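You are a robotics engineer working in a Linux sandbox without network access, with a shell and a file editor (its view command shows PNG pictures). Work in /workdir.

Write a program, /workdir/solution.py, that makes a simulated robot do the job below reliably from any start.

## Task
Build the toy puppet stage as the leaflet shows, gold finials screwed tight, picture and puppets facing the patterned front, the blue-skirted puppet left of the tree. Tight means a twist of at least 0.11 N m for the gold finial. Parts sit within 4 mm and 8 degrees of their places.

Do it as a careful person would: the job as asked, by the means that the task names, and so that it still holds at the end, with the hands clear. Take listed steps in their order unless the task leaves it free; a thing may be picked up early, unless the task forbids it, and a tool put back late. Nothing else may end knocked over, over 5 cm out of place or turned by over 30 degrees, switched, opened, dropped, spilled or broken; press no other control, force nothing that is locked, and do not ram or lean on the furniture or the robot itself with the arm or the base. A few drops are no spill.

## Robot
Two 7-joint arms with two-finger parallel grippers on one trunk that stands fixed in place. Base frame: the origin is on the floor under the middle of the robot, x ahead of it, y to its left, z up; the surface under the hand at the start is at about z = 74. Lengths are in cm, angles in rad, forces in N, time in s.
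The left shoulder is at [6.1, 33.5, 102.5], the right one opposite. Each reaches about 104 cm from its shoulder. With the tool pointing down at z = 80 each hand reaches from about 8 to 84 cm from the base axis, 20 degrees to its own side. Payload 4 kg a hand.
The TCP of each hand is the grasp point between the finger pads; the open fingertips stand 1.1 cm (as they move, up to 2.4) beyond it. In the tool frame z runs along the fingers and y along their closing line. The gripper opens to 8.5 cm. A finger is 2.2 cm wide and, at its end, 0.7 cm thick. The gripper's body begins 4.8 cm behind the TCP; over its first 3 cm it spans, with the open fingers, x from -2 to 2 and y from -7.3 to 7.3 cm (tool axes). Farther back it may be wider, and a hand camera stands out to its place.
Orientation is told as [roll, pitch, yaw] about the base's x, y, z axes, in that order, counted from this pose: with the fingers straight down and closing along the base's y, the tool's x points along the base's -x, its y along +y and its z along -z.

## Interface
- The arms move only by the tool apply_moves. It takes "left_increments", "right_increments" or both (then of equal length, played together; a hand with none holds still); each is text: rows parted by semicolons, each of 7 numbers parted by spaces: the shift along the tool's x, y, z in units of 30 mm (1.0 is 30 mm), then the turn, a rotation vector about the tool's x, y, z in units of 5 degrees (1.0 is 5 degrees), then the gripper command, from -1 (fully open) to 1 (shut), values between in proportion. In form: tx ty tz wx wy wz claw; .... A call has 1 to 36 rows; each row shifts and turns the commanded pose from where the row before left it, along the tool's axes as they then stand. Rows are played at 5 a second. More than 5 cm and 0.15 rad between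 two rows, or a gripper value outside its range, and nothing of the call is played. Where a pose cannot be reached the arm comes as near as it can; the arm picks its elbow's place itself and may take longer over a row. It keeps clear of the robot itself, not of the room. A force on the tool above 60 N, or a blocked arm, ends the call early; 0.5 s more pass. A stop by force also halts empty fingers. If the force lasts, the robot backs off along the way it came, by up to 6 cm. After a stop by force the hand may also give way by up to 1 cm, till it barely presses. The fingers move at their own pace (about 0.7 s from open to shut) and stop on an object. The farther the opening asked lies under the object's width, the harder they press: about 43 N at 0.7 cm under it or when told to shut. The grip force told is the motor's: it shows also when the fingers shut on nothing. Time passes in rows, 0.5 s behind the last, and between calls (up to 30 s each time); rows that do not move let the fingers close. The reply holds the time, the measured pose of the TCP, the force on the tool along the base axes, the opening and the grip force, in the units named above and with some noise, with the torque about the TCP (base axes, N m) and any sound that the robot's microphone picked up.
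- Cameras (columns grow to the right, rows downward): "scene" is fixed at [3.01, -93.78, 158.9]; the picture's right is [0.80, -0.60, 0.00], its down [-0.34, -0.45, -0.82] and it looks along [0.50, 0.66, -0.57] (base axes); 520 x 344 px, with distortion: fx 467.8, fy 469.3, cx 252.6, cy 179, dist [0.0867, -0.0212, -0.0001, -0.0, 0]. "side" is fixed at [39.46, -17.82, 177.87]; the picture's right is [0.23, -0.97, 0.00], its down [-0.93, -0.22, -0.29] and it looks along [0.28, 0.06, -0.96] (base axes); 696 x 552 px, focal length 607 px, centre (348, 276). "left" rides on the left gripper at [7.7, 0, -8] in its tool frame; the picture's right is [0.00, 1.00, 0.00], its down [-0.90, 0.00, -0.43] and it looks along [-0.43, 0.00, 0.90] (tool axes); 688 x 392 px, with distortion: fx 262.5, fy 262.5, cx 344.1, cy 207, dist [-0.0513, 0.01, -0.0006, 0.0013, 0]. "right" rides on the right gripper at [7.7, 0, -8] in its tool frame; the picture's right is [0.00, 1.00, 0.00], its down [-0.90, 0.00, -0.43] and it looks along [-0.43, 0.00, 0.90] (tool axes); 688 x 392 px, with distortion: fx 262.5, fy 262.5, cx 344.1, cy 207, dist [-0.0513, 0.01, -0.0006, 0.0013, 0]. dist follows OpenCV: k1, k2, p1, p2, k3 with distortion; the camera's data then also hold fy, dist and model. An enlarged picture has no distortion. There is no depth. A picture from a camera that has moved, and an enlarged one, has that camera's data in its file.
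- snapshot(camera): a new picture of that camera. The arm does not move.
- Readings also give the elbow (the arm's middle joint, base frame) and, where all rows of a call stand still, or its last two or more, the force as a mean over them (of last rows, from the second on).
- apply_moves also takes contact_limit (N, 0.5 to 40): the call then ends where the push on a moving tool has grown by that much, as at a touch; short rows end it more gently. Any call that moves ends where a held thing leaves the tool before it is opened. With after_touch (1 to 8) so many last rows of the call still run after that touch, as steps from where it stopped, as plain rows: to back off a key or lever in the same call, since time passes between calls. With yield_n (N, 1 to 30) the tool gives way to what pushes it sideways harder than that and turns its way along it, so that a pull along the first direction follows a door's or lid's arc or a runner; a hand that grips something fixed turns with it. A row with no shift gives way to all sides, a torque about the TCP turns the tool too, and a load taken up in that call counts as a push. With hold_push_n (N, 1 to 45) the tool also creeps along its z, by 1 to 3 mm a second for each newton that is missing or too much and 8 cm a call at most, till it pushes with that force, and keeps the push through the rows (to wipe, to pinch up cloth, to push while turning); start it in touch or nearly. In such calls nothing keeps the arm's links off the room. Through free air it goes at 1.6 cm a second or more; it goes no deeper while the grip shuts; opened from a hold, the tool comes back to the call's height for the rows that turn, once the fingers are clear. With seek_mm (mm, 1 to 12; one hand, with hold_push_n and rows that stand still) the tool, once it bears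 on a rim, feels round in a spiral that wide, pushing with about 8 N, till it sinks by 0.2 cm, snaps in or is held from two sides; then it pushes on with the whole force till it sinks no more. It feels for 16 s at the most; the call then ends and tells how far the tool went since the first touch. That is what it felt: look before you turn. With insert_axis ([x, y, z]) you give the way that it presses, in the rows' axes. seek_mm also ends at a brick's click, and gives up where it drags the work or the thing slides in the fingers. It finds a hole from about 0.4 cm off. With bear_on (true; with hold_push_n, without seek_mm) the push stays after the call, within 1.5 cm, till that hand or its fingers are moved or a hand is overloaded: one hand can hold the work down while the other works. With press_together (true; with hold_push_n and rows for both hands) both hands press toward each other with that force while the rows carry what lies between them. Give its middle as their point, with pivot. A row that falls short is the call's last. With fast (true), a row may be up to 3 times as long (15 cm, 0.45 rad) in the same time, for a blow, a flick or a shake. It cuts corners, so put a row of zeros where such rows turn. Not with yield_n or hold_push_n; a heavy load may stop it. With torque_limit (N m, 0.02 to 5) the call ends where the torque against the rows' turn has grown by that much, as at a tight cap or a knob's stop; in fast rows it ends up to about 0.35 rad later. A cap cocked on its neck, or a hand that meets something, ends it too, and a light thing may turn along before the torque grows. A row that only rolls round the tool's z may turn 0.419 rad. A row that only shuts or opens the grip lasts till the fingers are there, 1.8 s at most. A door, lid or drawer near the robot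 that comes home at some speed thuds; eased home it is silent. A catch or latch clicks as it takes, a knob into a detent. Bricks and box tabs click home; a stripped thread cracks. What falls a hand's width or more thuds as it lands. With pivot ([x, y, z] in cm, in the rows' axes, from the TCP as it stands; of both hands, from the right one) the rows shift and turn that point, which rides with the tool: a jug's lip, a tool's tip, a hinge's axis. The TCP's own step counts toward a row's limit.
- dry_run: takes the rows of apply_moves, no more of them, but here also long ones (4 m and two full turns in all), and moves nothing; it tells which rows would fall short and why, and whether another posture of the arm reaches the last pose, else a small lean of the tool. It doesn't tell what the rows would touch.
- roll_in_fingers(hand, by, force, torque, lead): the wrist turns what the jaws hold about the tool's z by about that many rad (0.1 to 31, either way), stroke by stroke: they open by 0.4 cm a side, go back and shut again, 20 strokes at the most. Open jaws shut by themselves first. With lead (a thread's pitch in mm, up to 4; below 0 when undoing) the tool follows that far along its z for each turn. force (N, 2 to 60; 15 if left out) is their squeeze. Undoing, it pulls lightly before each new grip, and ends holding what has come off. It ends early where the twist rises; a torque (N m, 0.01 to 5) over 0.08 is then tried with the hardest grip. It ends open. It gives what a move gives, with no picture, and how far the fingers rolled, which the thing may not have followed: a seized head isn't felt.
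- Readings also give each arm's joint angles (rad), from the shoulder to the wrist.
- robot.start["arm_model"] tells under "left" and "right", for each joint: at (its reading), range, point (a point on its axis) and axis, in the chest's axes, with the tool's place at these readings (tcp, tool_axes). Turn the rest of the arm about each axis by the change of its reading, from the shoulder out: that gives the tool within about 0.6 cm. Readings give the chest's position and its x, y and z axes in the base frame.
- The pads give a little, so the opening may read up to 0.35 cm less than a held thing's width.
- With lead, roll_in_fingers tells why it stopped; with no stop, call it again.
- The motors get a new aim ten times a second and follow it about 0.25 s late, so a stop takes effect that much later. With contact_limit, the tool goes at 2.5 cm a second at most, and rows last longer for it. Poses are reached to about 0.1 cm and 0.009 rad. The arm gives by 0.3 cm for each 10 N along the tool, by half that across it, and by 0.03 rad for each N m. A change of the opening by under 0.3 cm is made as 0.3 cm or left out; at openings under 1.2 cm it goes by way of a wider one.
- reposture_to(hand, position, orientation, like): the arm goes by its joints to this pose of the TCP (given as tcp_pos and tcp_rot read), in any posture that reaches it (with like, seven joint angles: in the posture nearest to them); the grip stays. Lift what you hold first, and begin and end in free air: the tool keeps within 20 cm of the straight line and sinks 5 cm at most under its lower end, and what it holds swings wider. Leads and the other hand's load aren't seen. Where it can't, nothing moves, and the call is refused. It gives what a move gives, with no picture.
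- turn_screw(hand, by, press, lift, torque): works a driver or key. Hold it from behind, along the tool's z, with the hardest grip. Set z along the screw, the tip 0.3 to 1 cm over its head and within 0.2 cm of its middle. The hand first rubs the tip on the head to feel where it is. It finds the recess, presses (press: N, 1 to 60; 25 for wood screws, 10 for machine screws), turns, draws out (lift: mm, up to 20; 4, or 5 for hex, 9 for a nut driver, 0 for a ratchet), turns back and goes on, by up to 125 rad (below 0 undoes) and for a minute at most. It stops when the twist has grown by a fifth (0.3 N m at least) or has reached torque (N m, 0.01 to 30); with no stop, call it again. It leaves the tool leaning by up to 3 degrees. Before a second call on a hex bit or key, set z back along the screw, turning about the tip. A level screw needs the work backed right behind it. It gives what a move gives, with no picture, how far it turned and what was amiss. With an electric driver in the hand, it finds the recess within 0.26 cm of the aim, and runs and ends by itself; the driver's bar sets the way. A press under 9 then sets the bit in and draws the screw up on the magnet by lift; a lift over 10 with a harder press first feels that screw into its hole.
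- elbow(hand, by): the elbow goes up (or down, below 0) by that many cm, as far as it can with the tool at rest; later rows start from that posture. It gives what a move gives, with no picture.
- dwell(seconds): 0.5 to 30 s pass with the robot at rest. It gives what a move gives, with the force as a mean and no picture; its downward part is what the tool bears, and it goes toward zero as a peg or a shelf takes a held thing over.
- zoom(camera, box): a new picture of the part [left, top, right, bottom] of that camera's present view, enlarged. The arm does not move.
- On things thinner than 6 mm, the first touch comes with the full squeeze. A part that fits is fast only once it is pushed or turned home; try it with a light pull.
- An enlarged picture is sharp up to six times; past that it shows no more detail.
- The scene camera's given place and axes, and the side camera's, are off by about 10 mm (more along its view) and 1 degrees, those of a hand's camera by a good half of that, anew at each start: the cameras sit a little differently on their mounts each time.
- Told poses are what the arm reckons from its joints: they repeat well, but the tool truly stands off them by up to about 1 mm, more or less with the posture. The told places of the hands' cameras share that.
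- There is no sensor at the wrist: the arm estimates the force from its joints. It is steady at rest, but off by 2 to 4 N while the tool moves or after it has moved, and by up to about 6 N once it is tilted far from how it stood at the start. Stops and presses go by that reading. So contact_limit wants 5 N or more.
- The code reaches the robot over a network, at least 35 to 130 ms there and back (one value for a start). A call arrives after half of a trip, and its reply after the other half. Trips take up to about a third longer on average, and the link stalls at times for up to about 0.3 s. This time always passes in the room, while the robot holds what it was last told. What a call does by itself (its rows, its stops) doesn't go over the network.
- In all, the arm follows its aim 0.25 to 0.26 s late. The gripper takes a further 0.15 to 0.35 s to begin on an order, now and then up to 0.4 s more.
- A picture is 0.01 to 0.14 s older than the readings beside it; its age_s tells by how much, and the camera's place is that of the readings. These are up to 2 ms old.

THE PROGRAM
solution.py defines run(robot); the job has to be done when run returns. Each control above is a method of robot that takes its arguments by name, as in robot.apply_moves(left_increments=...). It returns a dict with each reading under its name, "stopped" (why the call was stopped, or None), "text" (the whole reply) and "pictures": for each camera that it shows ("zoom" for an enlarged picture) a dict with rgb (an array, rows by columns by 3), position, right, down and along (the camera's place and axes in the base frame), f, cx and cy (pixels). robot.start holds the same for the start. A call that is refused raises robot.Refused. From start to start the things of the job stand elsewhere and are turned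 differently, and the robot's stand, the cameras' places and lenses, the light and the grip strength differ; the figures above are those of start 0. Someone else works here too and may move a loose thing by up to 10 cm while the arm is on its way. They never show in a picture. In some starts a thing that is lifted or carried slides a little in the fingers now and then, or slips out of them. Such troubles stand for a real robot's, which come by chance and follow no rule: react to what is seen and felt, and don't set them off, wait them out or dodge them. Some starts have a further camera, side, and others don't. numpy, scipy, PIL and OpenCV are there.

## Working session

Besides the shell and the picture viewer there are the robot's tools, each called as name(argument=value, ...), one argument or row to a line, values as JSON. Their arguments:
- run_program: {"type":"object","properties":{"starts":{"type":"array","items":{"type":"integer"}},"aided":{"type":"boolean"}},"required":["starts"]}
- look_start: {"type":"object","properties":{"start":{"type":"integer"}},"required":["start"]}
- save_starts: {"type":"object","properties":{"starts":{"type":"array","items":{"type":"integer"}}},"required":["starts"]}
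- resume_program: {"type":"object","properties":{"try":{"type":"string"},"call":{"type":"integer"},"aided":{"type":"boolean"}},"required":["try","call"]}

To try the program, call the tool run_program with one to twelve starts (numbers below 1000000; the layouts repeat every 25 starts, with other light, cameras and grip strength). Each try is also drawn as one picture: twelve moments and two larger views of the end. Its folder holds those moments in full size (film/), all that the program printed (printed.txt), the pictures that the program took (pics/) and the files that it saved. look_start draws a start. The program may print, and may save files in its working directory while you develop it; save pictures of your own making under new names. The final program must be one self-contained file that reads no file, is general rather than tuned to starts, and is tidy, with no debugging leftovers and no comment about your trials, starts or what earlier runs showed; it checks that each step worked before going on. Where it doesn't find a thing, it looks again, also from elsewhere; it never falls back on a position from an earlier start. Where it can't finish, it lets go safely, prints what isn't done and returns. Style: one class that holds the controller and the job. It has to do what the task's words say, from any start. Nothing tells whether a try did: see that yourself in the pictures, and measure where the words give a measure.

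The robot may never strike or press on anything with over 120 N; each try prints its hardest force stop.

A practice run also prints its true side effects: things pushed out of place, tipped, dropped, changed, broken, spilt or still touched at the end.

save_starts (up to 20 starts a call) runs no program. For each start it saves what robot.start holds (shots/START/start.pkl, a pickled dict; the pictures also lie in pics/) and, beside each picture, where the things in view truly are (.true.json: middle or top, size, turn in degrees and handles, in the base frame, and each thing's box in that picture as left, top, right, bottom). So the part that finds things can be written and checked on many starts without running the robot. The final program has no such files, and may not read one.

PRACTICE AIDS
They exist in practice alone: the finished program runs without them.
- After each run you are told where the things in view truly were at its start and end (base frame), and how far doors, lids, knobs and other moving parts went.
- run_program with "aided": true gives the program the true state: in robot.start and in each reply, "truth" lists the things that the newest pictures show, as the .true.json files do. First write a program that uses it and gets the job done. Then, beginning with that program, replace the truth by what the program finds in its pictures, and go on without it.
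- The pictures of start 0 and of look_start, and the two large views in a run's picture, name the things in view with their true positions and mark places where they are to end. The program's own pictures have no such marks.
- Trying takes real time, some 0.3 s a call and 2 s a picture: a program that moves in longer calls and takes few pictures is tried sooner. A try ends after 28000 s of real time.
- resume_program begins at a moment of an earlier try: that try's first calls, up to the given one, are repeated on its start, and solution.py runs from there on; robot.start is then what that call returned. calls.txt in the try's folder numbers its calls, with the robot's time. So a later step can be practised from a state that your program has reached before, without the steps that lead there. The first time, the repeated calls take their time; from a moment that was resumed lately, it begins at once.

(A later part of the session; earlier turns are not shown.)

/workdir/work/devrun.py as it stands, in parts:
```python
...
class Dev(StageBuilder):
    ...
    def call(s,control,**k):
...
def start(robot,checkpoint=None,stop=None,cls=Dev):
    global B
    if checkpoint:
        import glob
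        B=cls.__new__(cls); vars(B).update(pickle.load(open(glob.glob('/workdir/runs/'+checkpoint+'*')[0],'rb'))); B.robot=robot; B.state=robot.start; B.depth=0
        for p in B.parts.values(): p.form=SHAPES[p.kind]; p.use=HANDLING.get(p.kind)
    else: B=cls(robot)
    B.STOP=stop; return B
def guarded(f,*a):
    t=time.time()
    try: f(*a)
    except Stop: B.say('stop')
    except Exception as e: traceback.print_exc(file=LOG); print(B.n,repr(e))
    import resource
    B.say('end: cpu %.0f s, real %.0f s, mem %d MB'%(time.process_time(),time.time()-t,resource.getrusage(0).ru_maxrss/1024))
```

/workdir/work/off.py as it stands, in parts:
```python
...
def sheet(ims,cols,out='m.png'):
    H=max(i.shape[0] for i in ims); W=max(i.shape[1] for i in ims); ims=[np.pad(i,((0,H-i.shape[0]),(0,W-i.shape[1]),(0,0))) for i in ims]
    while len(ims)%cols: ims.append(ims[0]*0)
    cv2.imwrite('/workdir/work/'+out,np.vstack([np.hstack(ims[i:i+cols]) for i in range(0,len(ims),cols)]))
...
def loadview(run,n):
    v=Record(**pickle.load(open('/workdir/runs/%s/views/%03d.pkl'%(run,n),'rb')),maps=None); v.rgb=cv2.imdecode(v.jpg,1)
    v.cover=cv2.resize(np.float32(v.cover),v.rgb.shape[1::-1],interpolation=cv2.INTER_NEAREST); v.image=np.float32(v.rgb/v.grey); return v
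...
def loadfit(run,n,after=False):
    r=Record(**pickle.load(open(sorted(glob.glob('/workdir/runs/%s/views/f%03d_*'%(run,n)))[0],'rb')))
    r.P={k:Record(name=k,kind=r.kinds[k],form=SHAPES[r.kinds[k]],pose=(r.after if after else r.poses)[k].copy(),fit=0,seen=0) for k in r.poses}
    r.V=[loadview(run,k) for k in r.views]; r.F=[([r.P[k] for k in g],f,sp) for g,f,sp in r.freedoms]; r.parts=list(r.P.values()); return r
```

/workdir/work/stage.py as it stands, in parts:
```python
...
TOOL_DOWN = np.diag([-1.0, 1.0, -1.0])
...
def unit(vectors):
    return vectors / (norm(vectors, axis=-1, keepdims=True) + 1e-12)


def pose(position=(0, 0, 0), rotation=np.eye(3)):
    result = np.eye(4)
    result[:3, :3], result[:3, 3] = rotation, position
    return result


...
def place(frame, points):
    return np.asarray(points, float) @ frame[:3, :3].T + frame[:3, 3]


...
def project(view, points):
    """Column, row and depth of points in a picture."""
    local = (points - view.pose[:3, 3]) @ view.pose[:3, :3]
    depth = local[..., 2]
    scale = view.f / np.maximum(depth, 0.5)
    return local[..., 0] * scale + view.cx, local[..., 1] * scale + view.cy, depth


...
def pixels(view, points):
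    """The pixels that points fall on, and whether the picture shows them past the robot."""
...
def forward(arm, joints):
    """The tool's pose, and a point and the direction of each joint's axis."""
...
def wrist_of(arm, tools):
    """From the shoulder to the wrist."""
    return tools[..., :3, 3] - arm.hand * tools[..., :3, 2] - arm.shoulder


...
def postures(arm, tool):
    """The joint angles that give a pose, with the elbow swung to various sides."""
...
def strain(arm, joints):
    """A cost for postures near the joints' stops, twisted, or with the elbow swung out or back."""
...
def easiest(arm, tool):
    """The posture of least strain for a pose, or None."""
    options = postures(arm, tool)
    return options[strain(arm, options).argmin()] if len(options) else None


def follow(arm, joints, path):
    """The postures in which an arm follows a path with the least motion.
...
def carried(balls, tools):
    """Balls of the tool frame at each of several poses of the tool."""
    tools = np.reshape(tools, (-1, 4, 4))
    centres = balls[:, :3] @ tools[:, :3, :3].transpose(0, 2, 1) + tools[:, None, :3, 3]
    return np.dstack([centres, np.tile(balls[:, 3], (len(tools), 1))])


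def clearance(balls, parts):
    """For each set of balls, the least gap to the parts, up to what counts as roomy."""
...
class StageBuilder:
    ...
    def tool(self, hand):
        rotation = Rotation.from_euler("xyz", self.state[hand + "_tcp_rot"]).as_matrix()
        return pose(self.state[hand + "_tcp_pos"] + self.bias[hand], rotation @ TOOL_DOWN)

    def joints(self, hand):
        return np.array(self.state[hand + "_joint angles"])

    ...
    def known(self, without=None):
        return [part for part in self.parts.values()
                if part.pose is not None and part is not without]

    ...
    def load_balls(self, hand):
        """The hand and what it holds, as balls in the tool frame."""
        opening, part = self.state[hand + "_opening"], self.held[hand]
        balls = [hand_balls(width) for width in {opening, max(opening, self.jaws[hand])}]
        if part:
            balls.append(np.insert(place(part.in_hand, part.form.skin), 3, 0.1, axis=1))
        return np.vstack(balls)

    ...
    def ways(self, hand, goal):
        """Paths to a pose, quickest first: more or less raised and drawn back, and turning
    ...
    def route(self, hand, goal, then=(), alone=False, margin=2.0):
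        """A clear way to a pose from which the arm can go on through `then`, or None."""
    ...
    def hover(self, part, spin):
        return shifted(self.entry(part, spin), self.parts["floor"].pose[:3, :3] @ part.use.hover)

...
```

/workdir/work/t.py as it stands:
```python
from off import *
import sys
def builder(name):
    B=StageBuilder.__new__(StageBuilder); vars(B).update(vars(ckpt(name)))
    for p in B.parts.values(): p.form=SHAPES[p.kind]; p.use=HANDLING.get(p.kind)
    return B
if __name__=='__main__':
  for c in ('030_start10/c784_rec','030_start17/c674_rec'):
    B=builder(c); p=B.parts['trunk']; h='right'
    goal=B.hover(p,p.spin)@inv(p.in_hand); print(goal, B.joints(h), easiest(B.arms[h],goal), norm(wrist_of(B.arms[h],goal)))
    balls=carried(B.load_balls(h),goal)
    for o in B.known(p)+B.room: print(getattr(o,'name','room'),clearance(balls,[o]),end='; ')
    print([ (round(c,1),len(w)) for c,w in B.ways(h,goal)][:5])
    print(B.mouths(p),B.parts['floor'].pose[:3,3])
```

```bash
cd /workdir/work && export OMP_NUM_THREADS=1 OPENBLAS_NUM_THREADS=1 && cat > t1.py <<'E'
from t import *
B=builder('034_start228/c305'); p=B.parts['right finial']; h='right'
print(B.joints(h), B.tool(h), p.spin, p.grip.pose)
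goal=B.hover(p,p.spin)@inv(p.in_hand); a=B.arms[h]
print(goal, norm(wrist_of(a,goal)), a.reach); P=postures(a,goal); print(len(P), easiest(a,goal), strain(a,easiest(a,goal)))
print(a.low,a.high)
balls=carried(B.load_balls(h),goal)
for o in B.known(p)+B.room: print(getattr(o,'name','room'),clearance(balls,[o]),end='; ')
print()
for c,w in list(B.ways(h,goal))[:8]:
    tr=follow(a,B.joints(h),w); print(round(c,1),len(w),clearance(carried(B.load_balls(h),w),B.known(p)+B.room).min(), None if tr is None else (strain(a,tr).max(),tr[-1]))
for m in (2,1.2,.6):
    r=B.route(h,goal,margin=m); print(m, r and (r.cost,r.strain,r.apartness))
E
python t1.py
```

```text
[-0.653  0.548 -0.744  1.227 -2.775 -1.494  2.456] [[  0.799  -0.601   0.002  53.996]
 [ -0.601  -0.799  -0.005 -45.   ]
 [  0.005   0.003  -1.    105.575]
 [  0.      0.      0.      1.   ]] 1.5707963267948966 [[ 1.    -0.     0.     0.   ]
 [-0.    -1.     0.     0.   ]
 [ 0.    -0.    -1.     2.859]
 [ 0.     0.     0.     1.   ]]
[[  0.163   0.987   0.     69.716]
 [  0.987  -0.163   0.    -24.396]
 [  0.      0.     -1.    100.105]
 [  0.      0.      0.      1.   ]] 70.35728497320596 73.01979623592872
45 [0.134 0.899 0.    0.595 0.    1.647 1.273] 0.11008449997967543
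[-3.054 -2.199 -3.054  0.035 -3.054 -2.042 -3.054] [3.054 2.199 3.054 2.531 3.054 2.042 3.054]
right post [2.974]; left post [4.]; backdrop [4.]; gable [4.]; left finial [4.]; right trestle [4.]; left trestle [4.]; trunk [4.]; tree [4.]; blue puppet [4.]; red puppet [4.]; leaflet [4.]; floor [4.]; post holder [4.]; figure holder [4.]; room [4.]; room [4.]; room [4.]; room [4.]; 
2 None
1.2 None
0.6 None
```

```bash
cd /workdir && cat > solution.py <<'E'
import sys; sys.path.insert(0,'/workdir/work')
from devrun import *
def run(robot):
    b=start(robot,checkpoint='034_start228/c295')
    def go():
        h='right'; a=b.arms[h]; q0=b.joints(h); q1=np.array([0,q0[1],0,q0[3],0,1.647,1.273]); print(q0)
        for n in (5,):
          for q in np.linspace(q0,q1,n+1)[1:]:
            T=forward(a,q)[0]; t=b.state['time']
            try:
                b.call('reposture_to',hand=h,position=T[:3,3].tolist(),like=q.tolist(),orientation=Rotation.from_matrix(T[:3,:3]@TOOL_DOWN).as_euler('xyz').tolist())
                print('want',q.round(2),'got',b.joints(h).round(2),T[:3,3].round(0),'%.1f s'%(b.state['time']-t),b.state['stopped'])
            except robot.Refused as e: print('refused',q.round(2),e)
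    guarded(go)
E
sed -n 290,296p runs/034_start228/calls.txt; grep -l unwind runs/*/log.txt | head -20
```

```text
290 367.3 s apply_moves
291 369.2 s apply_moves
292 370.5 s apply_moves
293 372.4 s elbow
294 378.8 s apply_moves
295 380.3 s apply_moves
296 381.4 s apply_moves
runs/026_start0/log.txt
runs/026_start1/log.txt
runs/026_start4/log.txt
runs/026_start6/log.txt
runs/026_start9/log.txt
runs/030_start10/log.txt
runs/030_start13/log.txt
runs/030_start14/log.txt
runs/030_start15/log.txt
runs/030_start16/log.txt
runs/030_start17/log.txt
runs/030_start18/log.txt
runs/031_start19/log.txt
runs/031_start21/log.txt
runs/031_start22/log.txt
runs/031_start23/log.txt
runs/031_start24/log.txt
runs/031_start43/log.txt
runs/032_start102/log.txt
runs/032_start104/log.txt
```

resume_program(
  try="034_start228",
  call=294,
  aided=true,
)

```text
start 228: the program ran to its end; ended at 384 s after 5 calls; force stops 0; side effects: stage finial0 is still touched; picture: runs/035_start228/film.png
truly, at the start (base frame, cm): stage floor middle [67.5, -11.0, 75.2], turned -99.0 degrees; grooved stage post middle [80.1, 28.9, 84.2], turned -74.0 degrees; black trestle middle [70.4, 26.1, 77.4], turned -74.0 degrees; grooved stage post middle [82.8, 19.3, 84.2], turned 106.0 degrees; black trestle middle [73.2, 16.5, 77.4], turned -74.0 degrees; painted backdrop middle [73.3, -47.1, 81.8], turned -89.0 degrees; carved gable middle [59.6, 0.3, 76.7], turned -117.0 degrees; green banana trunk middle [48.4, -30.2, 75.4], turned -100.0 degrees; blue-skirted little puppet middle [62.8, -55.2, 79.7], turned -89.0 degrees; leaf-shaped tree middle [62.5, -38.2, 80.0], turned -89.0 degrees; red-faced little puppet middle [62.6, -46.7, 79.7], turned -89.0 degrees;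 gold finial middle [57.1, 13.1, 75.5], turned -127.0 degrees; gold finial middle [55.3, 25.4, 75.5], turned -66.0 degrees; figure holder middle [67.4, -47.1, 75.1], turned -89.0 degrees
truly, at the end (base frame, cm): stage floor middle [67.6, -11.0, 75.2], turned -99.0 degrees; grooved stage post middle [73.8, 0.7, 84.5], turned -99.0 degrees; black trestle middle [70.4, 26.1, 77.4], turned -74.0 degrees; grooved stage post middle [69.7, -24.0, 84.5], turned 80.0 degrees; black trestle middle [73.2, 16.5, 77.4], turned -74.0 degrees; painted backdrop middle [71.7, -11.6, 83.8], turned -99.0 degrees; carved gable middle [71.8, -11.6, 94.1], turned -100.0 degrees; green banana trunk middle [48.4, -30.2, 75.4], turned -100.0 degrees; blue-skirted little puppet middle [62.8, -55.2, 79.7], turned -89.0 degrees; leaf-shaped tree middle [62.5, -38.2, 80.0], turned -89.0 degrees; red-faced little puppet middle [62.6, -46.7, 79.7], turned -89.0 degrees; gold finial middle [87.6, -46.7, 126.7], turned -108.0 degrees; gold finial middle [55.3, 25.4, 75.5], turned -66.0 degrees; post holder middle [76.1, 22.6, 75.1], turned -74.0 degrees
[-0.656  0.545 -0.74   1.229 -2.786 -1.496  2.463]
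want [-0.52  0.55 -0.59  1.23 -2.23 -0.87  2.22] got [-0.52  0.54 -0.58  1.23 -2.24 -0.86  2.23] [ 74. -56. 114.] 2.6 s None
want [-0.39  0.55 -0.44  1.23 -1.67 -0.24  1.99] got [-0.37  0.54 -0.41  1.23 -1.66 -0.23  1.96] [ 86. -46. 127.] 2.7 s None
refused [-0.26  0.55 -0.3   1.23 -1.11  0.39  1.75] it found no way there; nothing moved
refused [-0.13  0.55 -0.15  1.23 -0.56  1.02  1.51] it found no way there; nothing moved
refused [0.   0.55 0.   1.23 0.   1.65 1.27] it found no way there; nothing moved
```

```bash
cd /workdir && cat > solution.py <<'E'
import sys; sys.path.insert(0,'/workdir/work')
from devrun import *
def run(robot):
    b=start(robot,checkpoint='034_start228/c295')
    def go():
        h='right'; a=b.arms[h]; q0=b.joints(h); q1=np.array([0,q0[1],0,q0[3],0,1.647,1.273]); print(q0)
        for n in (12,):
          for q in np.linspace(q0,q1,n+1)[1:]:
            T=forward(a,q)[0]; t=b.state['time']
            try:
                b.call('reposture_to',hand=h,position=T[:3,3].tolist(),like=q.tolist(),orientation=Rotation.from_matrix(T[:3,:3]@TOOL_DOWN).as_euler('xyz').tolist())
                print('want',q.round(2),'got',b.joints(h).round(2),T[:3,3].round(0),'%.1f s'%(b.state['time']-t),b.state['stopped'])
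            except robot.Refused as e: print('refused',q.round(2),T[:3,3].round(0),e)
    guarded(go)
E
grep -h -A3 "unwind" runs/031*/log.txt | cut -c1-120 | head -40
```

```text
 19   27.8  unwind right
 19   27.8   park right
 23   44.6  park right
 24   47.6  fit/calibrate floor: fit 0.88 seen 1082 moved [ 0.19 -0.24 -0.05] [ 0.  -0.  -0.4] err [ 0.22 -0.06 -0.08] y
--
932 1283.4   unwind left
932 1283.4    park left
940 1308.1   fit/confirm floor: fit 0.87 seen 180 moved [-0.06 -0.01  0.02] [-0.  -0.  -0.2] err [ 0.07 -0.09 -0.07] yaw
940 1308.1  withdraw left
--
 20   30.6  unwind right
 20   30.6   park right
 24   47.2  park right
 25   50.3  fit/calibrate floor: fit 0.88 seen 1083 moved [-0.48  0.43 -0.  ] [-0.   0.  -0.1] err [-0.06  0.01 -0.01] y
--
 22   34.6  unwind right
 22   34.6   park right
 26   51.3  park right
 27   54.6  fit/calibrate floor: fit 0.89 seen 1083 moved [-0.06  0.96  0.02] [ 0.  -0.   0.1] err [ 0.06 -0.04 -0.01] y
--
307  378.0    unwind right
307  378.0     park right
309  405.0    park left
313  411.8    fit/spot floor: fit 0.83 seen 46 moved [-0.09 -0.02 -0.01] [-0.  -0.1  0. ] err [-0.14  0.06 -0.03] yaw -0
--
 21   33.4  unwind right
 21   33.4   park right
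 25   50.5  park right
 26   54.0  fit/calibrate floor: fit 0.87 seen 1082 moved [ 0.12 -0.05  0.06] [-0.  -0.  -0.3] err [-0.08  0.07  0.02] y
--
314  415.9    unwind right
314  415.9     park right
320  432.2    search gable
320  432.2     guesses gable 0.53 0.32 (55.5 -3.6 155) | 0.49 0.28 (55.6 -0.8 7) | 0.44 0.35 (69.8 -13.7 -8) | 0.39 0.23
--
 22   34.4  unwind right
 22   34.4   park right
 26   51.5  park right
 27   54.7  fit/calibrate floor: fit 0.88 seen 1082 moved [ 0.01 -0.24  0.06] [-0.  -0.  -0.3] err [-0.04  0.04  0.09] y
```

resume_program(
  try="034_start228",
  call=294,
  aided=true,
)

```text
start 228: the program ran to its end; ended at 397 s after 12 calls; force stops 0; side effects: stage finial0 is still touched; picture: runs/036_start228/film.png
truly, at the start (base frame, cm): stage floor middle [67.5, -11.0, 75.2], turned -99.0 degrees; grooved stage post middle [80.1, 28.9, 84.2], turned -74.0 degrees; black trestle middle [70.4, 26.1, 77.4], turned -74.0 degrees; grooved stage post middle [82.8, 19.3, 84.2], turned 106.0 degrees; black trestle middle [73.2, 16.5, 77.4], turned -74.0 degrees; painted backdrop middle [73.3, -47.1, 81.8], turned -89.0 degrees; carved gable middle [59.6, 0.3, 76.7], turned -117.0 degrees; green banana trunk middle [48.4, -30.2, 75.4], turned -100.0 degrees; blue-skirted little puppet middle [62.8, -55.2, 79.7], turned -89.0 degrees; leaf-shaped tree middle [62.5, -38.2, 80.0], turned -89.0 degrees; red-faced little puppet middle [62.6, -46.7, 79.7], turned -89.0 degrees; gold finial middle [57.1, 13.1, 75.5], turned -127.0 degrees; gold finial middle [55.3, 25.4, 75.5], turned -66.0 degrees; figure holder middle [67.4, -47.1, 75.1], turned -89.0 degrees
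truly, at the end (base frame, cm): stage floor middle [67.6, -11.0, 75.2], turned -99.0 degrees; grooved stage post middle [73.8, 0.7, 84.5], turned -99.0 degrees; black trestle middle [70.4, 26.1, 77.4], turned -74.0 degrees; grooved stage post middle [69.7, -24.0, 84.5], turned 80.0 degrees; black trestle middle [73.2, 16.5, 77.4], turned -74.0 degrees; painted backdrop middle [71.7, -11.6, 83.8], turned -99.0 degrees; carved gable middle [71.8, -11.6, 94.1], turned -100.0 degrees; green banana trunk middle [48.4, -30.2, 75.4], turned -100.0 degrees; blue-skirted little puppet middle [62.8, -55.2, 79.7], turned -89.0 degrees; leaf-shaped tree middle [62.5, -38.2, 80.0], turned -89.0 degrees; red-faced little puppet middle [62.6, -46.7, 79.7], turned -89.0 degrees; gold finial middle [49.7, -32.8, 101.1], turned -49.0 degrees; gold finial middle [55.3, 25.4, 75.5], turned -66.0 degrees; figure holder middle [67.4, -47.1, 75.1], turned -89.0 degrees; post holder middle [76.1, 22.6, 75.1], turned -74.0 degrees
[-0.656  0.545 -0.74   1.229 -2.786 -1.496  2.463]
want [-0.6   0.55 -0.68  1.23 -2.55 -1.23  2.36] got [-0.6   0.54 -0.67  1.23 -2.56 -1.23  2.37] [ 62. -51. 107.] 1.5 s None
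want [-0.55  0.55 -0.62  1.23 -2.32 -0.97  2.26] got [-0.56  0.55 -0.63  1.23 -2.31 -0.98  2.26] [ 71. -55. 111.] 1.5 s None
want [-0.49  0.55 -0.55  1.23 -2.09 -0.71  2.17] got [-0.5   0.55 -0.57  1.22 -2.08 -0.72  2.16] [ 78. -56. 117.] 1.6 s None
want [-0.44  0.55 -0.49  1.23 -1.86 -0.45  2.07] got [-0.44  0.55 -0.51  1.23 -1.85 -0.46  2.06] [ 83. -52. 123.] 1.7 s None
want [-0.38  0.55 -0.43  1.23 -1.63 -0.19  1.97] got [-0.39  0.55 -0.45  1.23 -1.59 -0.2   1.94] [ 87. -45. 128.] 1.5 s None
want [-0.33  0.55 -0.37  1.23 -1.39  0.08  1.87] got [-0.33  0.55 -0.38  1.23 -1.38  0.08  1.86] [ 88. -36. 128.] 1.5 s None
want [-0.27  0.55 -0.31  1.23 -1.16  0.34  1.77] got [-0.26  0.54 -0.29  1.23 -1.17  0.34  1.77] [ 86. -28. 125.] 1.6 s None
want [-0.22  0.55 -0.25  1.23 -0.93  0.6   1.67] got [-0.2   0.54 -0.22  1.23 -0.95  0.61  1.68] [ 81. -21. 120.] 1.5 s None
want [-0.16  0.55 -0.19  1.23 -0.7   0.86  1.57] got [-0.16  0.54 -0.18  1.23 -0.7   0.86  1.57] [ 75. -19. 112.] 1.6 s None
want [-0.11  0.55 -0.12  1.23 -0.46  1.12  1.47] got [-0.1   0.55 -0.1   1.23 -0.48  1.13  1.48] [ 67. -21. 106.] 1.5 s None
want [-0.05  0.55 -0.06  1.23 -0.23  1.39  1.37] got [-0.05  0.54 -0.06  1.23 -0.23  1.38  1.37] [ 58. -26. 102.] 1.5 s None
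want [0.   0.55 0.   1.23 0.   1.65 1.27] got [ 0.01  0.55  0.02  1.23 -0.    1.65  1.28] [ 50. -33. 102.] 1.5 s None
```

```bash
cd /workdir && grep -h "FALLEN\|Error" runs/032_start1*/log.txt | cut -c1-230; echo; grep -n "puppet\|figure" runs/032_start105/log.txt | cut -c1-200 | head -30; ls runs/032_start105/*.jpg
```

```text
 60   86.5  FALLEN left post [83.2 17.3 76.2] [([67.5, 21.2, 76.7], 104, -105.0), ([78.3, 8.5, 84.2], 0, 61.0)]
 81  110.8  FALLEN blue puppet [ 57.  -51.1  76.2] [([49.5, -61.8, 75.2], 92, 142.0)]
102  150.6  FALLEN right finial [56.6 21.7 74. ] [([67.6, 27.5, 75.5], 0, -78.0), ([59.7, 11.1, 75.5], 0, -101.0)]
124  186.3  FALLEN gable [56.2 -4.7 74. ] [([61.4, -6.9, 79.1], 0, -103.0)]
 61  102.4  FALLEN left post [82.8 21.  76.1] [([70.3, 19.8, 77.2], 90, 90.0), ([80.3, 11.3, 84.2], 0, 76.0)]
 82  134.7  FALLEN blue puppet [ 58.6 -53.6  76.2] [([57.6, -61.8, 75.3], 93, 44.0)]
104  172.9  FALLEN right finial [54.9 23.5 73.9] [([61.9, 26.4, 75.5], 0, -77.0), ([58.3, 13.4, 75.5], 0, -120.0)]
124  202.0  FALLEN gable [52.8 -5.1 73.9] [([58.4, -7.1, 76.7], 0, -100.0)]
 60   98.5  FALLEN left post [80.1 28.9 76.2] [([80.4, 17.5, 77.2], 90, 36.0), ([82.8, 19.3, 84.2], 0, 107.0)]
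 82  125.4  FALLEN blue puppet [ 62.5 -55.1  76.3] [([53.8, -53.1, 75.3], 93, -131.0)]
103  163.2  FALLEN right finial [57.1 13.1 74. ] [([59.5, 6.3, 75.5], 0, -125.0), ([55.3, 25.4, 75.5], 0, -66.0)]
123  192.6  FALLEN gable [59.6  0.3 74. ] [([64.1, -4.3, 79.1], 0, -111.0)]
 66  110.2  FALLEN left post [82.9 22.1 76.3] [([78.4, 11.3, 77.2], 90, -24.0), ([84.5, 12.2, 84.2], 0, 99.0)]
 89  139.0  FALLEN blue puppet [ 57.4 -55.4  76.3] [([52.9, -52.9, 76.5], 114, -143.0)]
111  184.1  FALLEN right finial [53.2 16.5 74.1] [([69.2, 28.8, 75.5], 0, -122.0), ([26.0, 4.8, 1.3], 90, 60.0)]
130  213.7  FALLEN gable [54.7 -2.5 74.1] [([54.7, -3.3, 74.9], 95, -109.0)]
 81  136.1  FALLEN left post [80.4 20.  76.3] [([57.2, 18.3, 75.0], 90, -156.0), ([76.1, 11.1, 84.2], 0, 64.0)]
103  169.3  FALLEN blue puppet [ 57.9 -41.7  76.3] [([56.2, -50.0, 79.7], 0, -103.0)]
124  212.8  FALLEN gable [53.3 -4.9 74.1] [([61.6, -8.1, 79.1], 0, -98.0)]
 70  137.5  FALLEN left post [75.1 16.9 76.2] [([75.1, 16.8, 84.2], 0, -123.0), ([69.5, 8.6, 84.2], 0, 56.0)]
 91  164.0  FALLEN blue puppet [ 59.7 -55.5  76.2] [([49.3, -61.2, 75.2], 92, 176.0)]
    ts=[t for t in b.truth if KIND.get(t['name'],[0])[0]==p.kind]; b.say('FALLEN',name,p.haunts[0][:3,3].round(1),[(t['centre'],t['tilt'],t['yaw']) for t in ts])
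IndexError: list index out of range
 61  100.0  FALLEN left post [80.2 20.9 76.2] [([69.7, 18.5, 77.2], 90, -88.0), ([79.7, 11.0, 84.2], 0, 87.0)]
 83  127.7  FALLEN blue puppet [ 62.8 -54.8  76.3] [([63.1, -54.7, 79.7], 0, -80.0)]
106  172.9  FALLEN right finial [59.3 24.1 74. ] [([63.4, 30.7, 75.5], 0, -80.0), ([61.7, 13.1, 75.5], 0, -99.0)]
126  205.8  FALLEN gable [55.3 -4.9 74. ] [([61.4, -7.5, 79.1], 0, -100.0)]
 63  107.4  FALLEN left post [78.4 23.3 76.2] [([70.2, 17.1, 77.2], 90, -71.0), ([82.6, 14.1, 84.2], 0, 115.0)]
 84  138.7  FALLEN blue puppet [ 55.5 -45.7  76.2] [([34.7, -76.9, 1.3], 93, 15.0)]
109  184.3  FALLEN right finial [62.  25.2 74. ] [([64.0, 31.4, 75.5], 0, -87.0), ([64.3, 13.1, 75.7], 24, -175.0)]
129  215.8  FALLEN gable [55.1 -4.2 74. ] [([56.9, -5.5, 76.7], 0, -102.0)]
 75  123.5  FALLEN left post [82.7 21.9 76.2] [([82.0, 11.8, 77.2], 90, -117.0), ([84.5, 12.2, 84.2], 0, 101.0)]
    ts=[t for t in b.truth if KIND.get(t['name'],[0])[0]==p.kind]; b.say('FALLEN',name,p.haunts[0][:3,3].round(1),[(t['centre'],t['tilt'],t['yaw']) for t in ts])
IndexError: list index out of range
 60   97.3  FALLEN left post [83.6 20.2 76.3] [([63.0, 24.1, 75.0], 90, -34.0), ([77.3, 12.6, 84.2], 0, 50.0)]
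 83  124.6  FALLEN blue puppet [ 61.2 -56.3  76.3] [([61.5, -56.2, 79.7], 0, -85.0)]
111  170.8  FALLEN gable [55.7 -4.1 74. ] [([63.7, -7.9, 79.1], 0, -98.0)]
 67  115.1  FALLEN left post [85.2 23.3 76.4] [([69.6, 23.1, 76.9], 105, -19.0), ([81.9, 13.9, 84.2], 0, 71.0)]
 93  145.3  FALLEN blue puppet [ 63.9 -54.3  76.4] [([50.9, -50.1, 75.2], 92, 60.0)]
113  180.5  FALLEN right finial [63.6 13.7 74.1] [([68.1, 29.8, 75.5], 0, -135.0), ([65.4, 2.0, 77.8], 0, -81.0)]
133  208.6  FALLEN gable [54.2  0.3 74.2] [([60.2, -4.1, 76.7], 0, -98.0)]
 58   84.6  FALLEN left post [84.7 24.4 76.2] [([73.5, 28.7, 75.0], 90, -77.0), ([85.4, 14.5, 84.2], 0, 94.0)]
 79  114.6  FALLEN blue puppet [ 65.3 -55.1  76.2] [([50.4, -50.9, 75.2], 92, 103.0)]
103  157.7  FALLEN right finial [59.8 17.  73.9] [([62.2, 33.2, 75.5], 0, -62.0), ([76.8, -6.9, 75.3], 90, 76.0)]
123  187.9  FALLEN gable [58.   2.7 73.9] [([55.3, 2.1, 75.0], 90, -112.0)]

12: 28   47.2   search figure holder
13: 28   47.2    guesses figure holder 1.21 0.57 (60.3 -42.8 166) | 1.12 0.43 (61.0 -43.1 171) | 1.05 0.47 (75.1 22.3 154)
14: 30   47.2    fit/confirm figure holder: fit 0.44 seen 96 moved [0.17 0.04 0.01] [ 0.   0.  -0.9] err [-2.13  0.52  0.07] yaw -1 tilt 0/0
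15: 30   47.2    forget figure holder
16: 32   47.2    fit/confirm figure holder: fit 0.43 seen 96 moved [0.11 0.05 0.01] [ 0.   0.  -0.9] err [-2.13  0.5   0.08] yaw -1 tilt 0/0
17: 32   47.2    forget figure holder
35: 47   67.2   search figure holder
36: 47   67.2    guesses figure holder 1.28 0.60 (60.2 -42.7 167) | 0.90 0.45 (68.6 -39.3 77) | 0.72 0.30 (66.3 -38.7 76)
37: 49   67.2    fit/confirm figure holder: fit 0.49 seen 87 moved [ 0.15 -0.03 -0.  ] [ 0.   0.  -0.2] err [-2.18  0.47  0.06] yaw -1 tilt 0/0
38: 49   67.2    forget figure holder
41: 54   82.2   search figure holder
42: 54   82.2    guesses figure holder 1.30 0.58 (62.3 -43.2 167) | 0.74 0.39 (66.2 -49.6 76) | 0.52 0.19 (65.6 -38.9 100)
43: 56   82.2    fit/confirm figure holder: fit 0.77 seen 99 moved [ 0.04 -0.06 -0.01] [ 0. -0. -0.] err [-0.13 -0.07  0.06] yaw -0 tilt 0/0
63: 85  136.1  pick blue puppet
64: 85  136.1   choose_grip blue puppet right cost 0.0 at [0.  0.  7.8] z [ 0.  0. -1.] x [ 1. -0.  0.]
67: 88  142.8   fit/spot figure holder: fit 0.82 seen 67 moved [-0.03  0.1   0.02] [0. 0. 0.] err [-0.16  0.03  0.07] yaw -0 tilt 0/0
68: 88  142.8   fit/spot blue puppet: fit 0.24 seen 50 moved [-0.03  0.16  0.02] [-0.1  0.  -0. ] err [1.47 8.   0.09] yaw -0 tilt 0/0
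69: 91  144.8   fit/spot figure holder: fit 0.81 seen 69 moved [0.08 0.06 0.01] [-0.1  0.1 -0.1] err [-0.08  0.09  0.08] yaw -0 tilt 0/0
70: 91  144.8   fit/spot blue puppet: fit 0.41 seen 53 moved [ 0.24  0.29 -0.  ] [-0.4  0.3 -0.1] err [1.71 8.29 0.08] yaw -0 tilt 1/0
72: 95  152.1  DROP blue puppet at row 2
73: 96  154.7  got the blue puppet slipped out of the fingers
77:102  169.3  TRUTH red-faced little puppet [50.0, -36.8, 75.3] -5.0 92
78:103  169.3  FALLEN blue puppet [ 57.9 -41.7  76.3] [([56.2, -50.0, 79.7], 0, -103.0)]
runs/032_start105/o007_confirm_floor.jpg
runs/032_start105/o024_calibrate_floor.jpg
runs/032_start105/o030_confirm_figure_holder.jpg
runs/032_start105/o032_confirm_figure_holder.jpg
runs/032_start105/o034_confirm_gable.jpg
runs/032_start105/o036_confirm_post_holder.jpg
runs/032_start105/o038_confirm_trunk.jpg
runs/032_start105/o040_confirm_right_finial.jpg
runs/032_start105/o042_confirm_left_finial.jpg
runs/032_start105/o049_confirm_figure_holder.jpg
runs/032_start105/o056_confirm_figure_holder.jpg
runs/032_start105/o066_spot_post_holder.jpg
runs/032_start105/o069_spot_post_holder.jpg
runs/032_start105/o088_spot_figure_holder.jpg
runs/032_start105/o091_spot_figure_holder.jpg
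runs/032_start105/o108_spot_right_finial.jpg
runs/032_start105/o110_spot_gable.jpg
runs/032_start105/o112_spot_gable.jpg
```

```bash
cd /workdir/work && cat ov.py; sed -n 1,14p ../runs/032_start105/log.txt | cut -c1-180; python - <<'E'
from off import *
r='032_start105'
ims=[loadview(r,n).rgb[...,::-1] for n in (27,28)]+[cv2.imread('/workdir/runs/%s/o030_confirm_figure_holder.jpg'%r)]
print([i.shape for i in ims])
a=np.hstack(ims[:2]); b=ims[2]; sheet([a,b],1)
E
```

```text
import cv2,glob,numpy as np,sys
run=sys.argv[1]; w=1376; ims=[cv2.imread(f) for k in sys.argv[2:] for f in sorted(glob.glob('/workdir/runs/%s/o%s*'%(run,k)))[-1:]]
ims=[cv2.resize(i,(w,int(i.shape[0]*w/i.shape[1])),interpolation=cv2.INTER_AREA) if i.shape[1]>w else i for i in ims]
rows=[]
for i in ims:
    if rows and rows[-1].shape[1]+i.shape[1]<=w and rows[-1].shape[0]==i.shape[0]: rows[-1]=np.hstack([rows[-1],i])
    else: rows.append(i)
cv2.imwrite('/workdir/work/m.png',np.vstack([np.pad(i,((0,0),(0,w-i.shape[1]),(0,0))) for i in rows]))
  0    0.0  find 
  5    5.4   search floor
  5    5.4    guesses floor 1.63 0.75 (68.0 -10.6 171) | 1.31 0.56 (67.5 -13.8 171) | 1.30 0.56 (68.5 -7.5 171)
  7    5.4    fit/confirm floor: fit 0.79 seen 277 moved [-0.12 -0.09  0.04] [ 0. -0. -0.] err [0.38 0.34 0.04] yaw -0 tilt 0/0
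 15   19.5  park left
 23   36.1  park right
 24   39.7  fit/calibrate floor: fit 0.86 seen 1082 moved [-0.46 -0.36  0.03] [-0.  -0.  -0.2] err [-0.08 -0.01  0.07] yaw -0 tilt 0/0
 24   39.7  fit/calibrate floor: fit 0.86 seen 1082 moved [0. 0. 0.] [-0. -0. -0.] err [-0.08 -0.01  0.07] yaw -0 tilt 0/0
 24   39.7  find 
 28   47.2   search leaflet
 28   47.2    guesses leaflet 0.70 0.32 (95.8 -10.1 176) | 0.56 0.29 (91.0 -28.0 86) | 0.47 0.25 (78.1 -8.9 12)
 28   47.2   search figure holder
 28   47.2    guesses figure holder 1.21 0.57 (60.3 -42.8 166) | 1.12 0.43 (61.0 -43.1 171) | 1.05 0.47 (75.1 22.3 154)
 30   47.2    fit/confirm figure holder: fit 0.44 seen 96 moved [0.17 0.04 0.01] [ 0.   0.  -0.9] err [-2.13  0.52  0.07] yaw -1 tilt 0/0
[(389, 688, 3), (389, 688, 3), (389, 1376, 3)]
```

View /workdir/work/m.png

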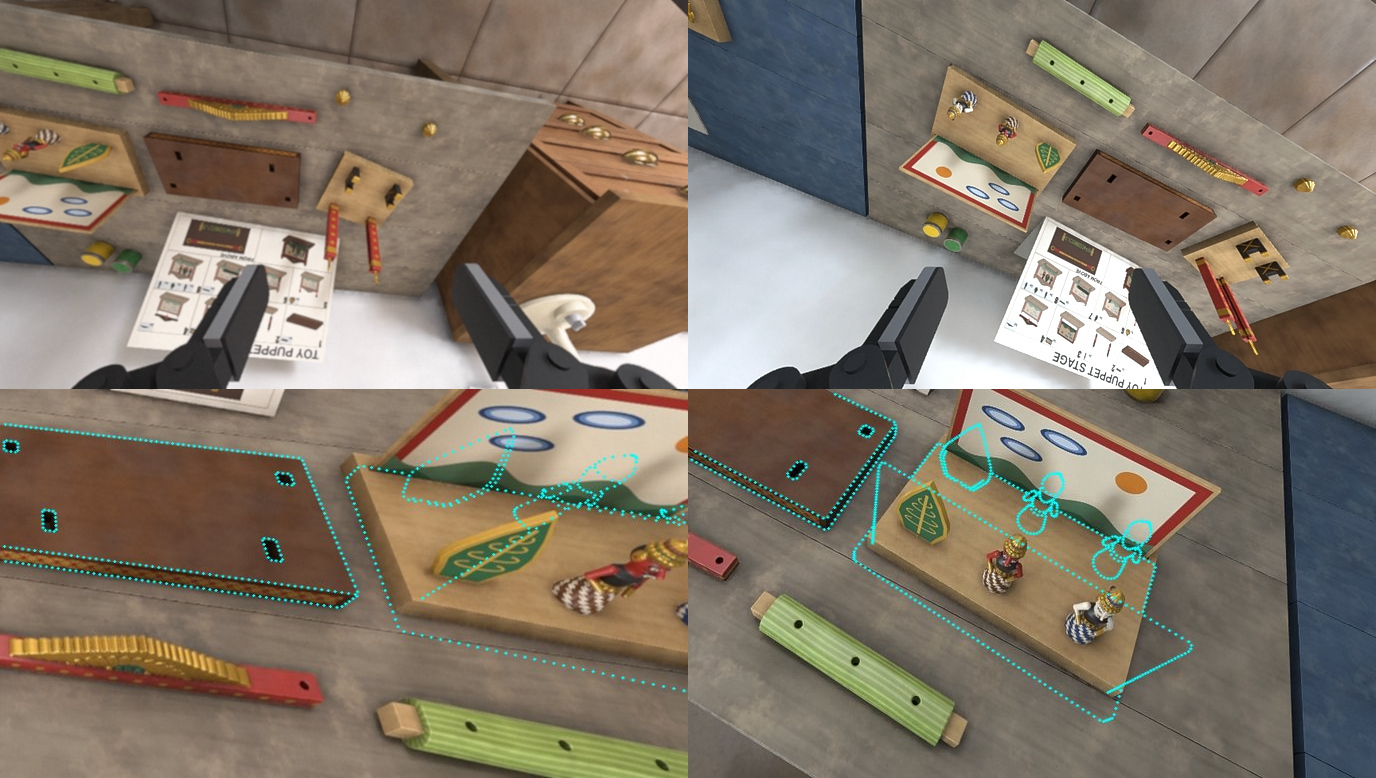

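```bash
cd /workdir/work && cat > t2.py <<'E'
from off import *
import re
def cases(pattern='032_start*'):
    for d in sorted(glob.glob('/workdir/runs/'+pattern)):
        run=os.path.basename(d)
        for f in sorted(glob.glob(d+'/c*_fallen_*')):
            n=int(os.path.basename(f)[1:4]); name=os.path.basename(f)[12:-4].replace('_',' ')
            yield run,n,name
if __name__=='__main__':
    ims=[]
    for run,n,name in cases():
        if name==sys.argv[1] and os.path.exists('/workdir/runs/%s/views/%03d.pkl'%(run,n+4)):
            for k in (3,4):
                v=loadview(run,n+k); im=v.rgb[...,::-1]; im=im[::-1,::-1] if v.pose[2,1]>0 else im
                im=np.ascontiguousarray(im[:,172:516] if len(sys.argv)>2 else cv2.resize(im,None,fx=.5,fy=.5,interpolation=cv2.INTER_AREA)); cv2.putText(im,run[-3:],(5,18),0,.6,(255,255,255),2); ims.append(im)
    sheet(ims,4)
E
python t2.py "left post"; cp m.png m1.png; python t2.py "blue puppet" c
```

```text
(no output)
```

View /workdir/work/m1.png

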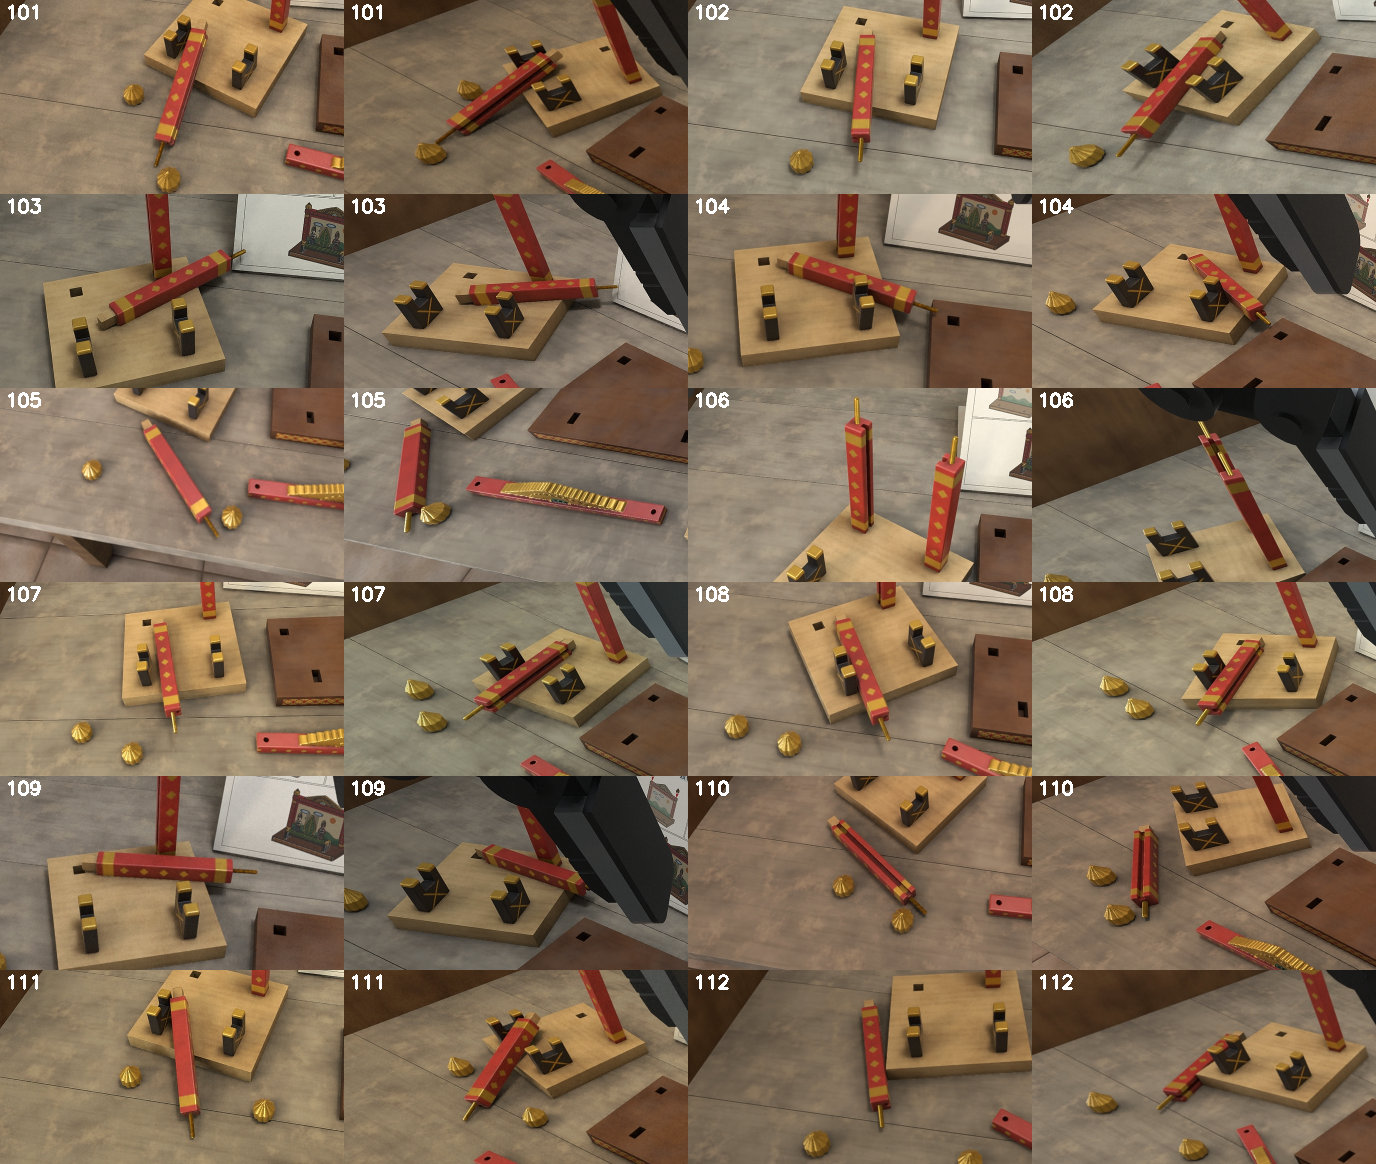

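View /workdir/work/m.png

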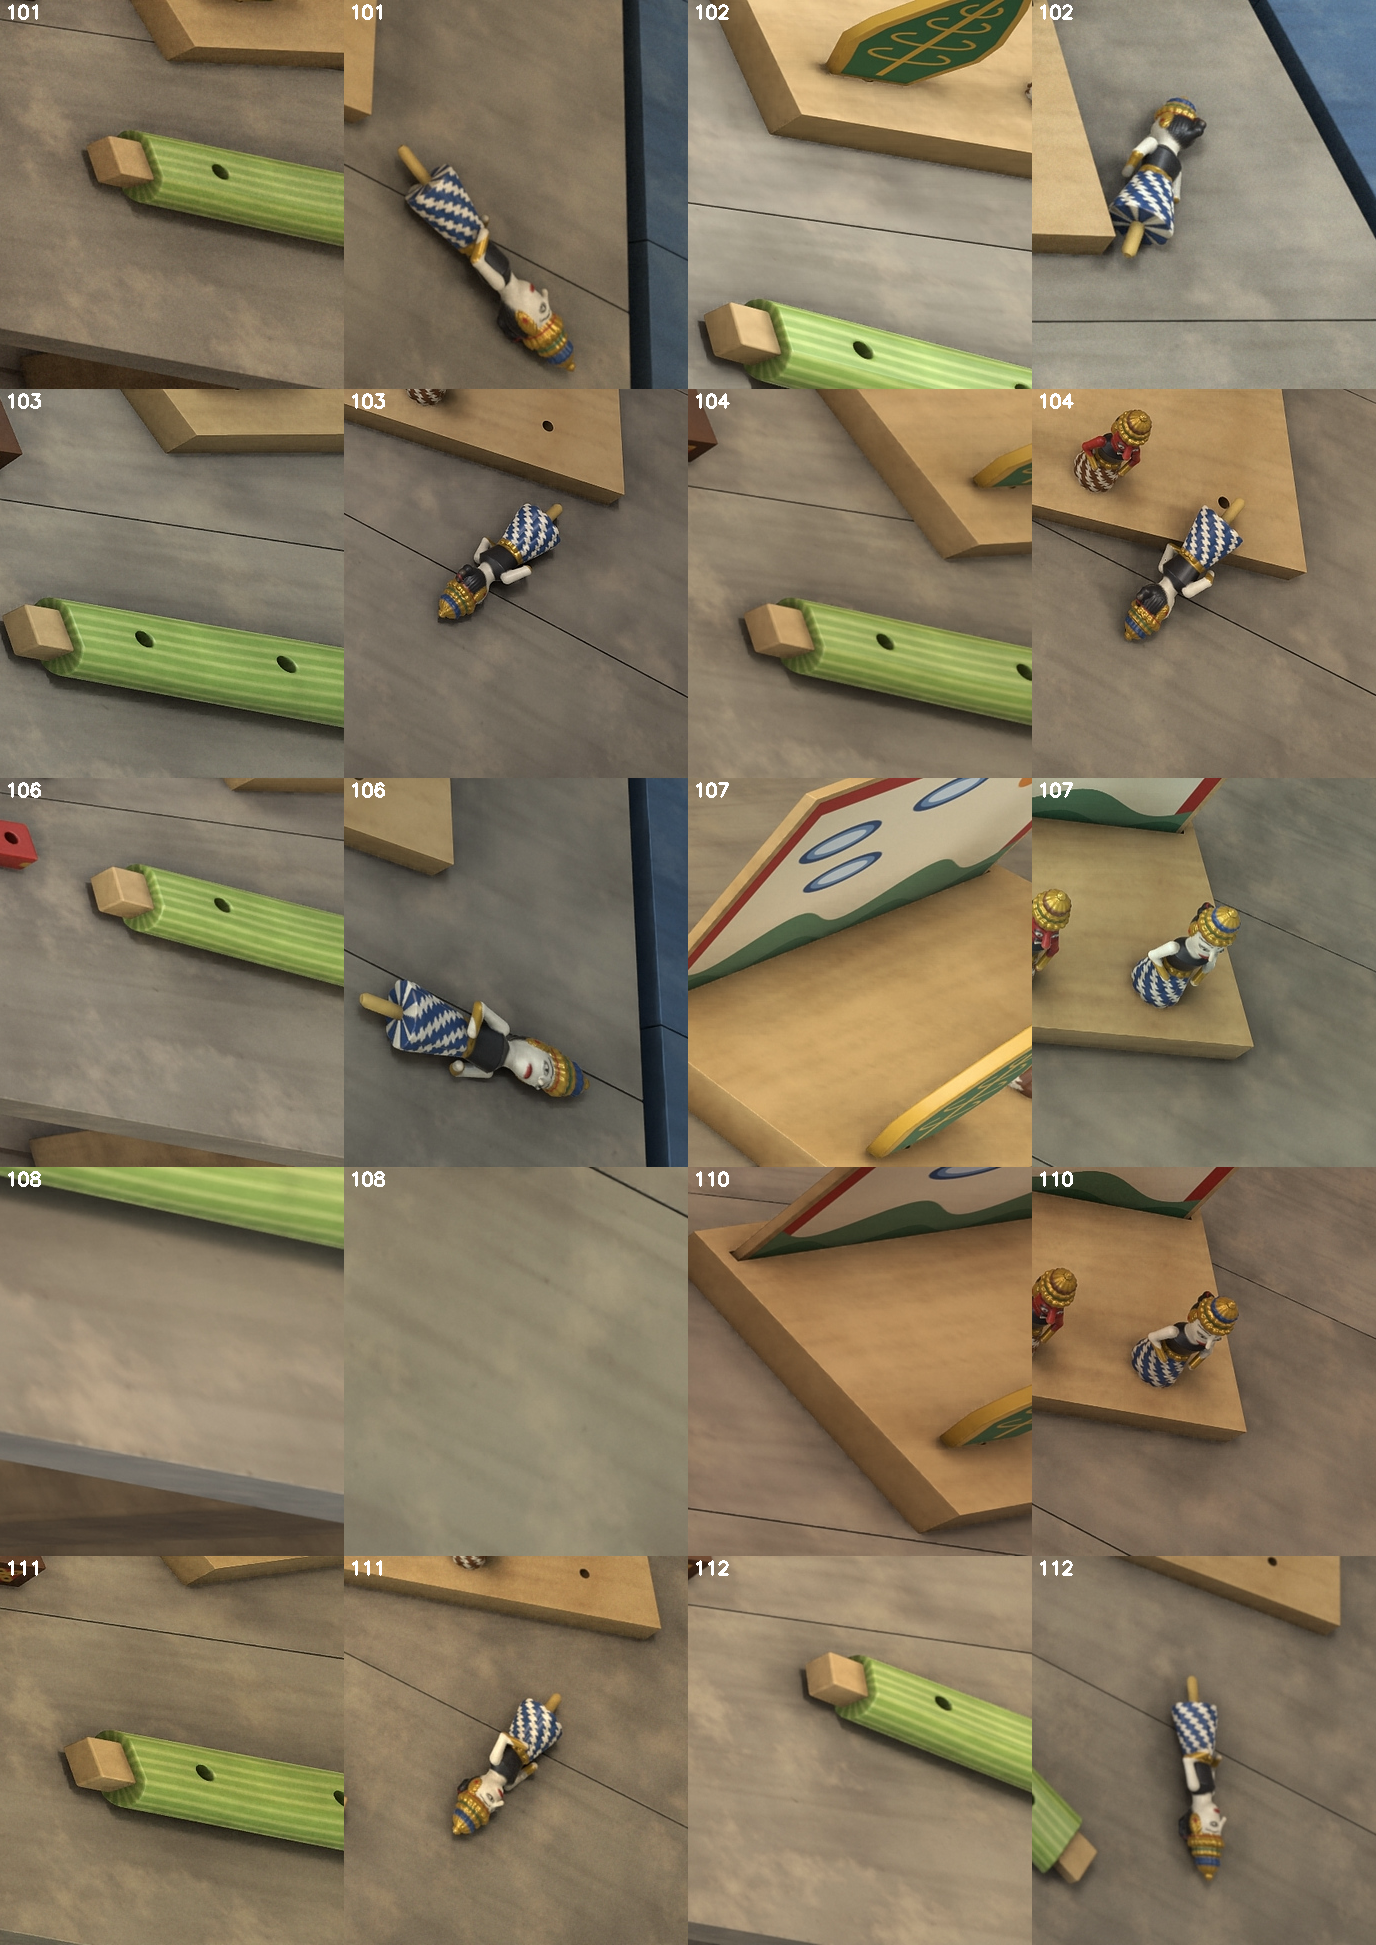

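```bash
cd /workdir/work && cat > t3.py <<'E'
from off import *
def samples(name,runs=('031_start19','031_start20','031_start21','031_start22','031_start43','030_start1*')):
    for pat in runs:
      for d in sorted(glob.glob('/workdir/runs/'+pat)):
        run=os.path.basename(d)
        for f in sorted(glob.glob(d+'/views/f*')):
            r=pickle.load(open(f,'rb'))
            if r['who'] in('measure','check','spot') and any(g==[name] for g,_,_ in r['freedoms']): yield run,int(os.path.basename(f)[1:4]),r
def rectified(v,T,px=36,half=2.6,z=(-2,9.4)):
    eye=place(inv(T),v.pose[:3,3]); a=unit(eye*(1,1,0)); right=np.cross(Z,a); s=unit(eye-3.5*Z); up=np.cross(s,right)
    U,W=np.meshgrid(np.arange(-half*px,half*px)/px,np.arange(z[1]*px,z[0]*px,-1)/px-3.5)
    P=place(T,3.5*Z+U[...,None]*right+W[...,None]*up); c,r,d=project(v,P)
    return cv2.remap(v.rgb[...,::-1].copy(),np.float32(c),np.float32(r),cv2.INTER_CUBIC),np.degrees(np.arctan2(eye[1],eye[0])),np.degrees(np.arcsin(s[2])),v.f/norm(eye),(right,up)
if __name__=='__main__':
    name=sys.argv[1]; out=[]
    for run,n,r in samples(name):
        for k in r['views']:
            v=loadview(run,k); T=r['after'][name]
            if not pixels(v,place(T,[(0,0,0),(0,0,4)]))[2].all(): continue
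            c,rr,_=project(v,place(T,[(0,0,8)]))
            if not(0<c<688 and 0<rr<389): continue
            im,az,el,res,_=rectified(v,T); out.append((az,el,res,im,run,k,r['who']))
    seen=set(); ims=[]
    for az,el,res,im,run,k,who in sorted(out,key=lambda o:-o[2]):
        key=(round(az/22),round(el/25))
        if key in seen: continue
        seen.add(key); cv2.putText(im,'%.0f/%.0f %s'%(az,el,who[0]),(3,14),0,.5,(255,255,255),1); ims.append((az%360,im))
    sheet([i for _,i in sorted(ims,key=lambda o:o[0])][:21],7); print(len(out),len(ims))
E
python t3.py "blue puppet"; cp m.png m1.png; python t3.py "red puppet"
```

```text
147 13
111 14
```

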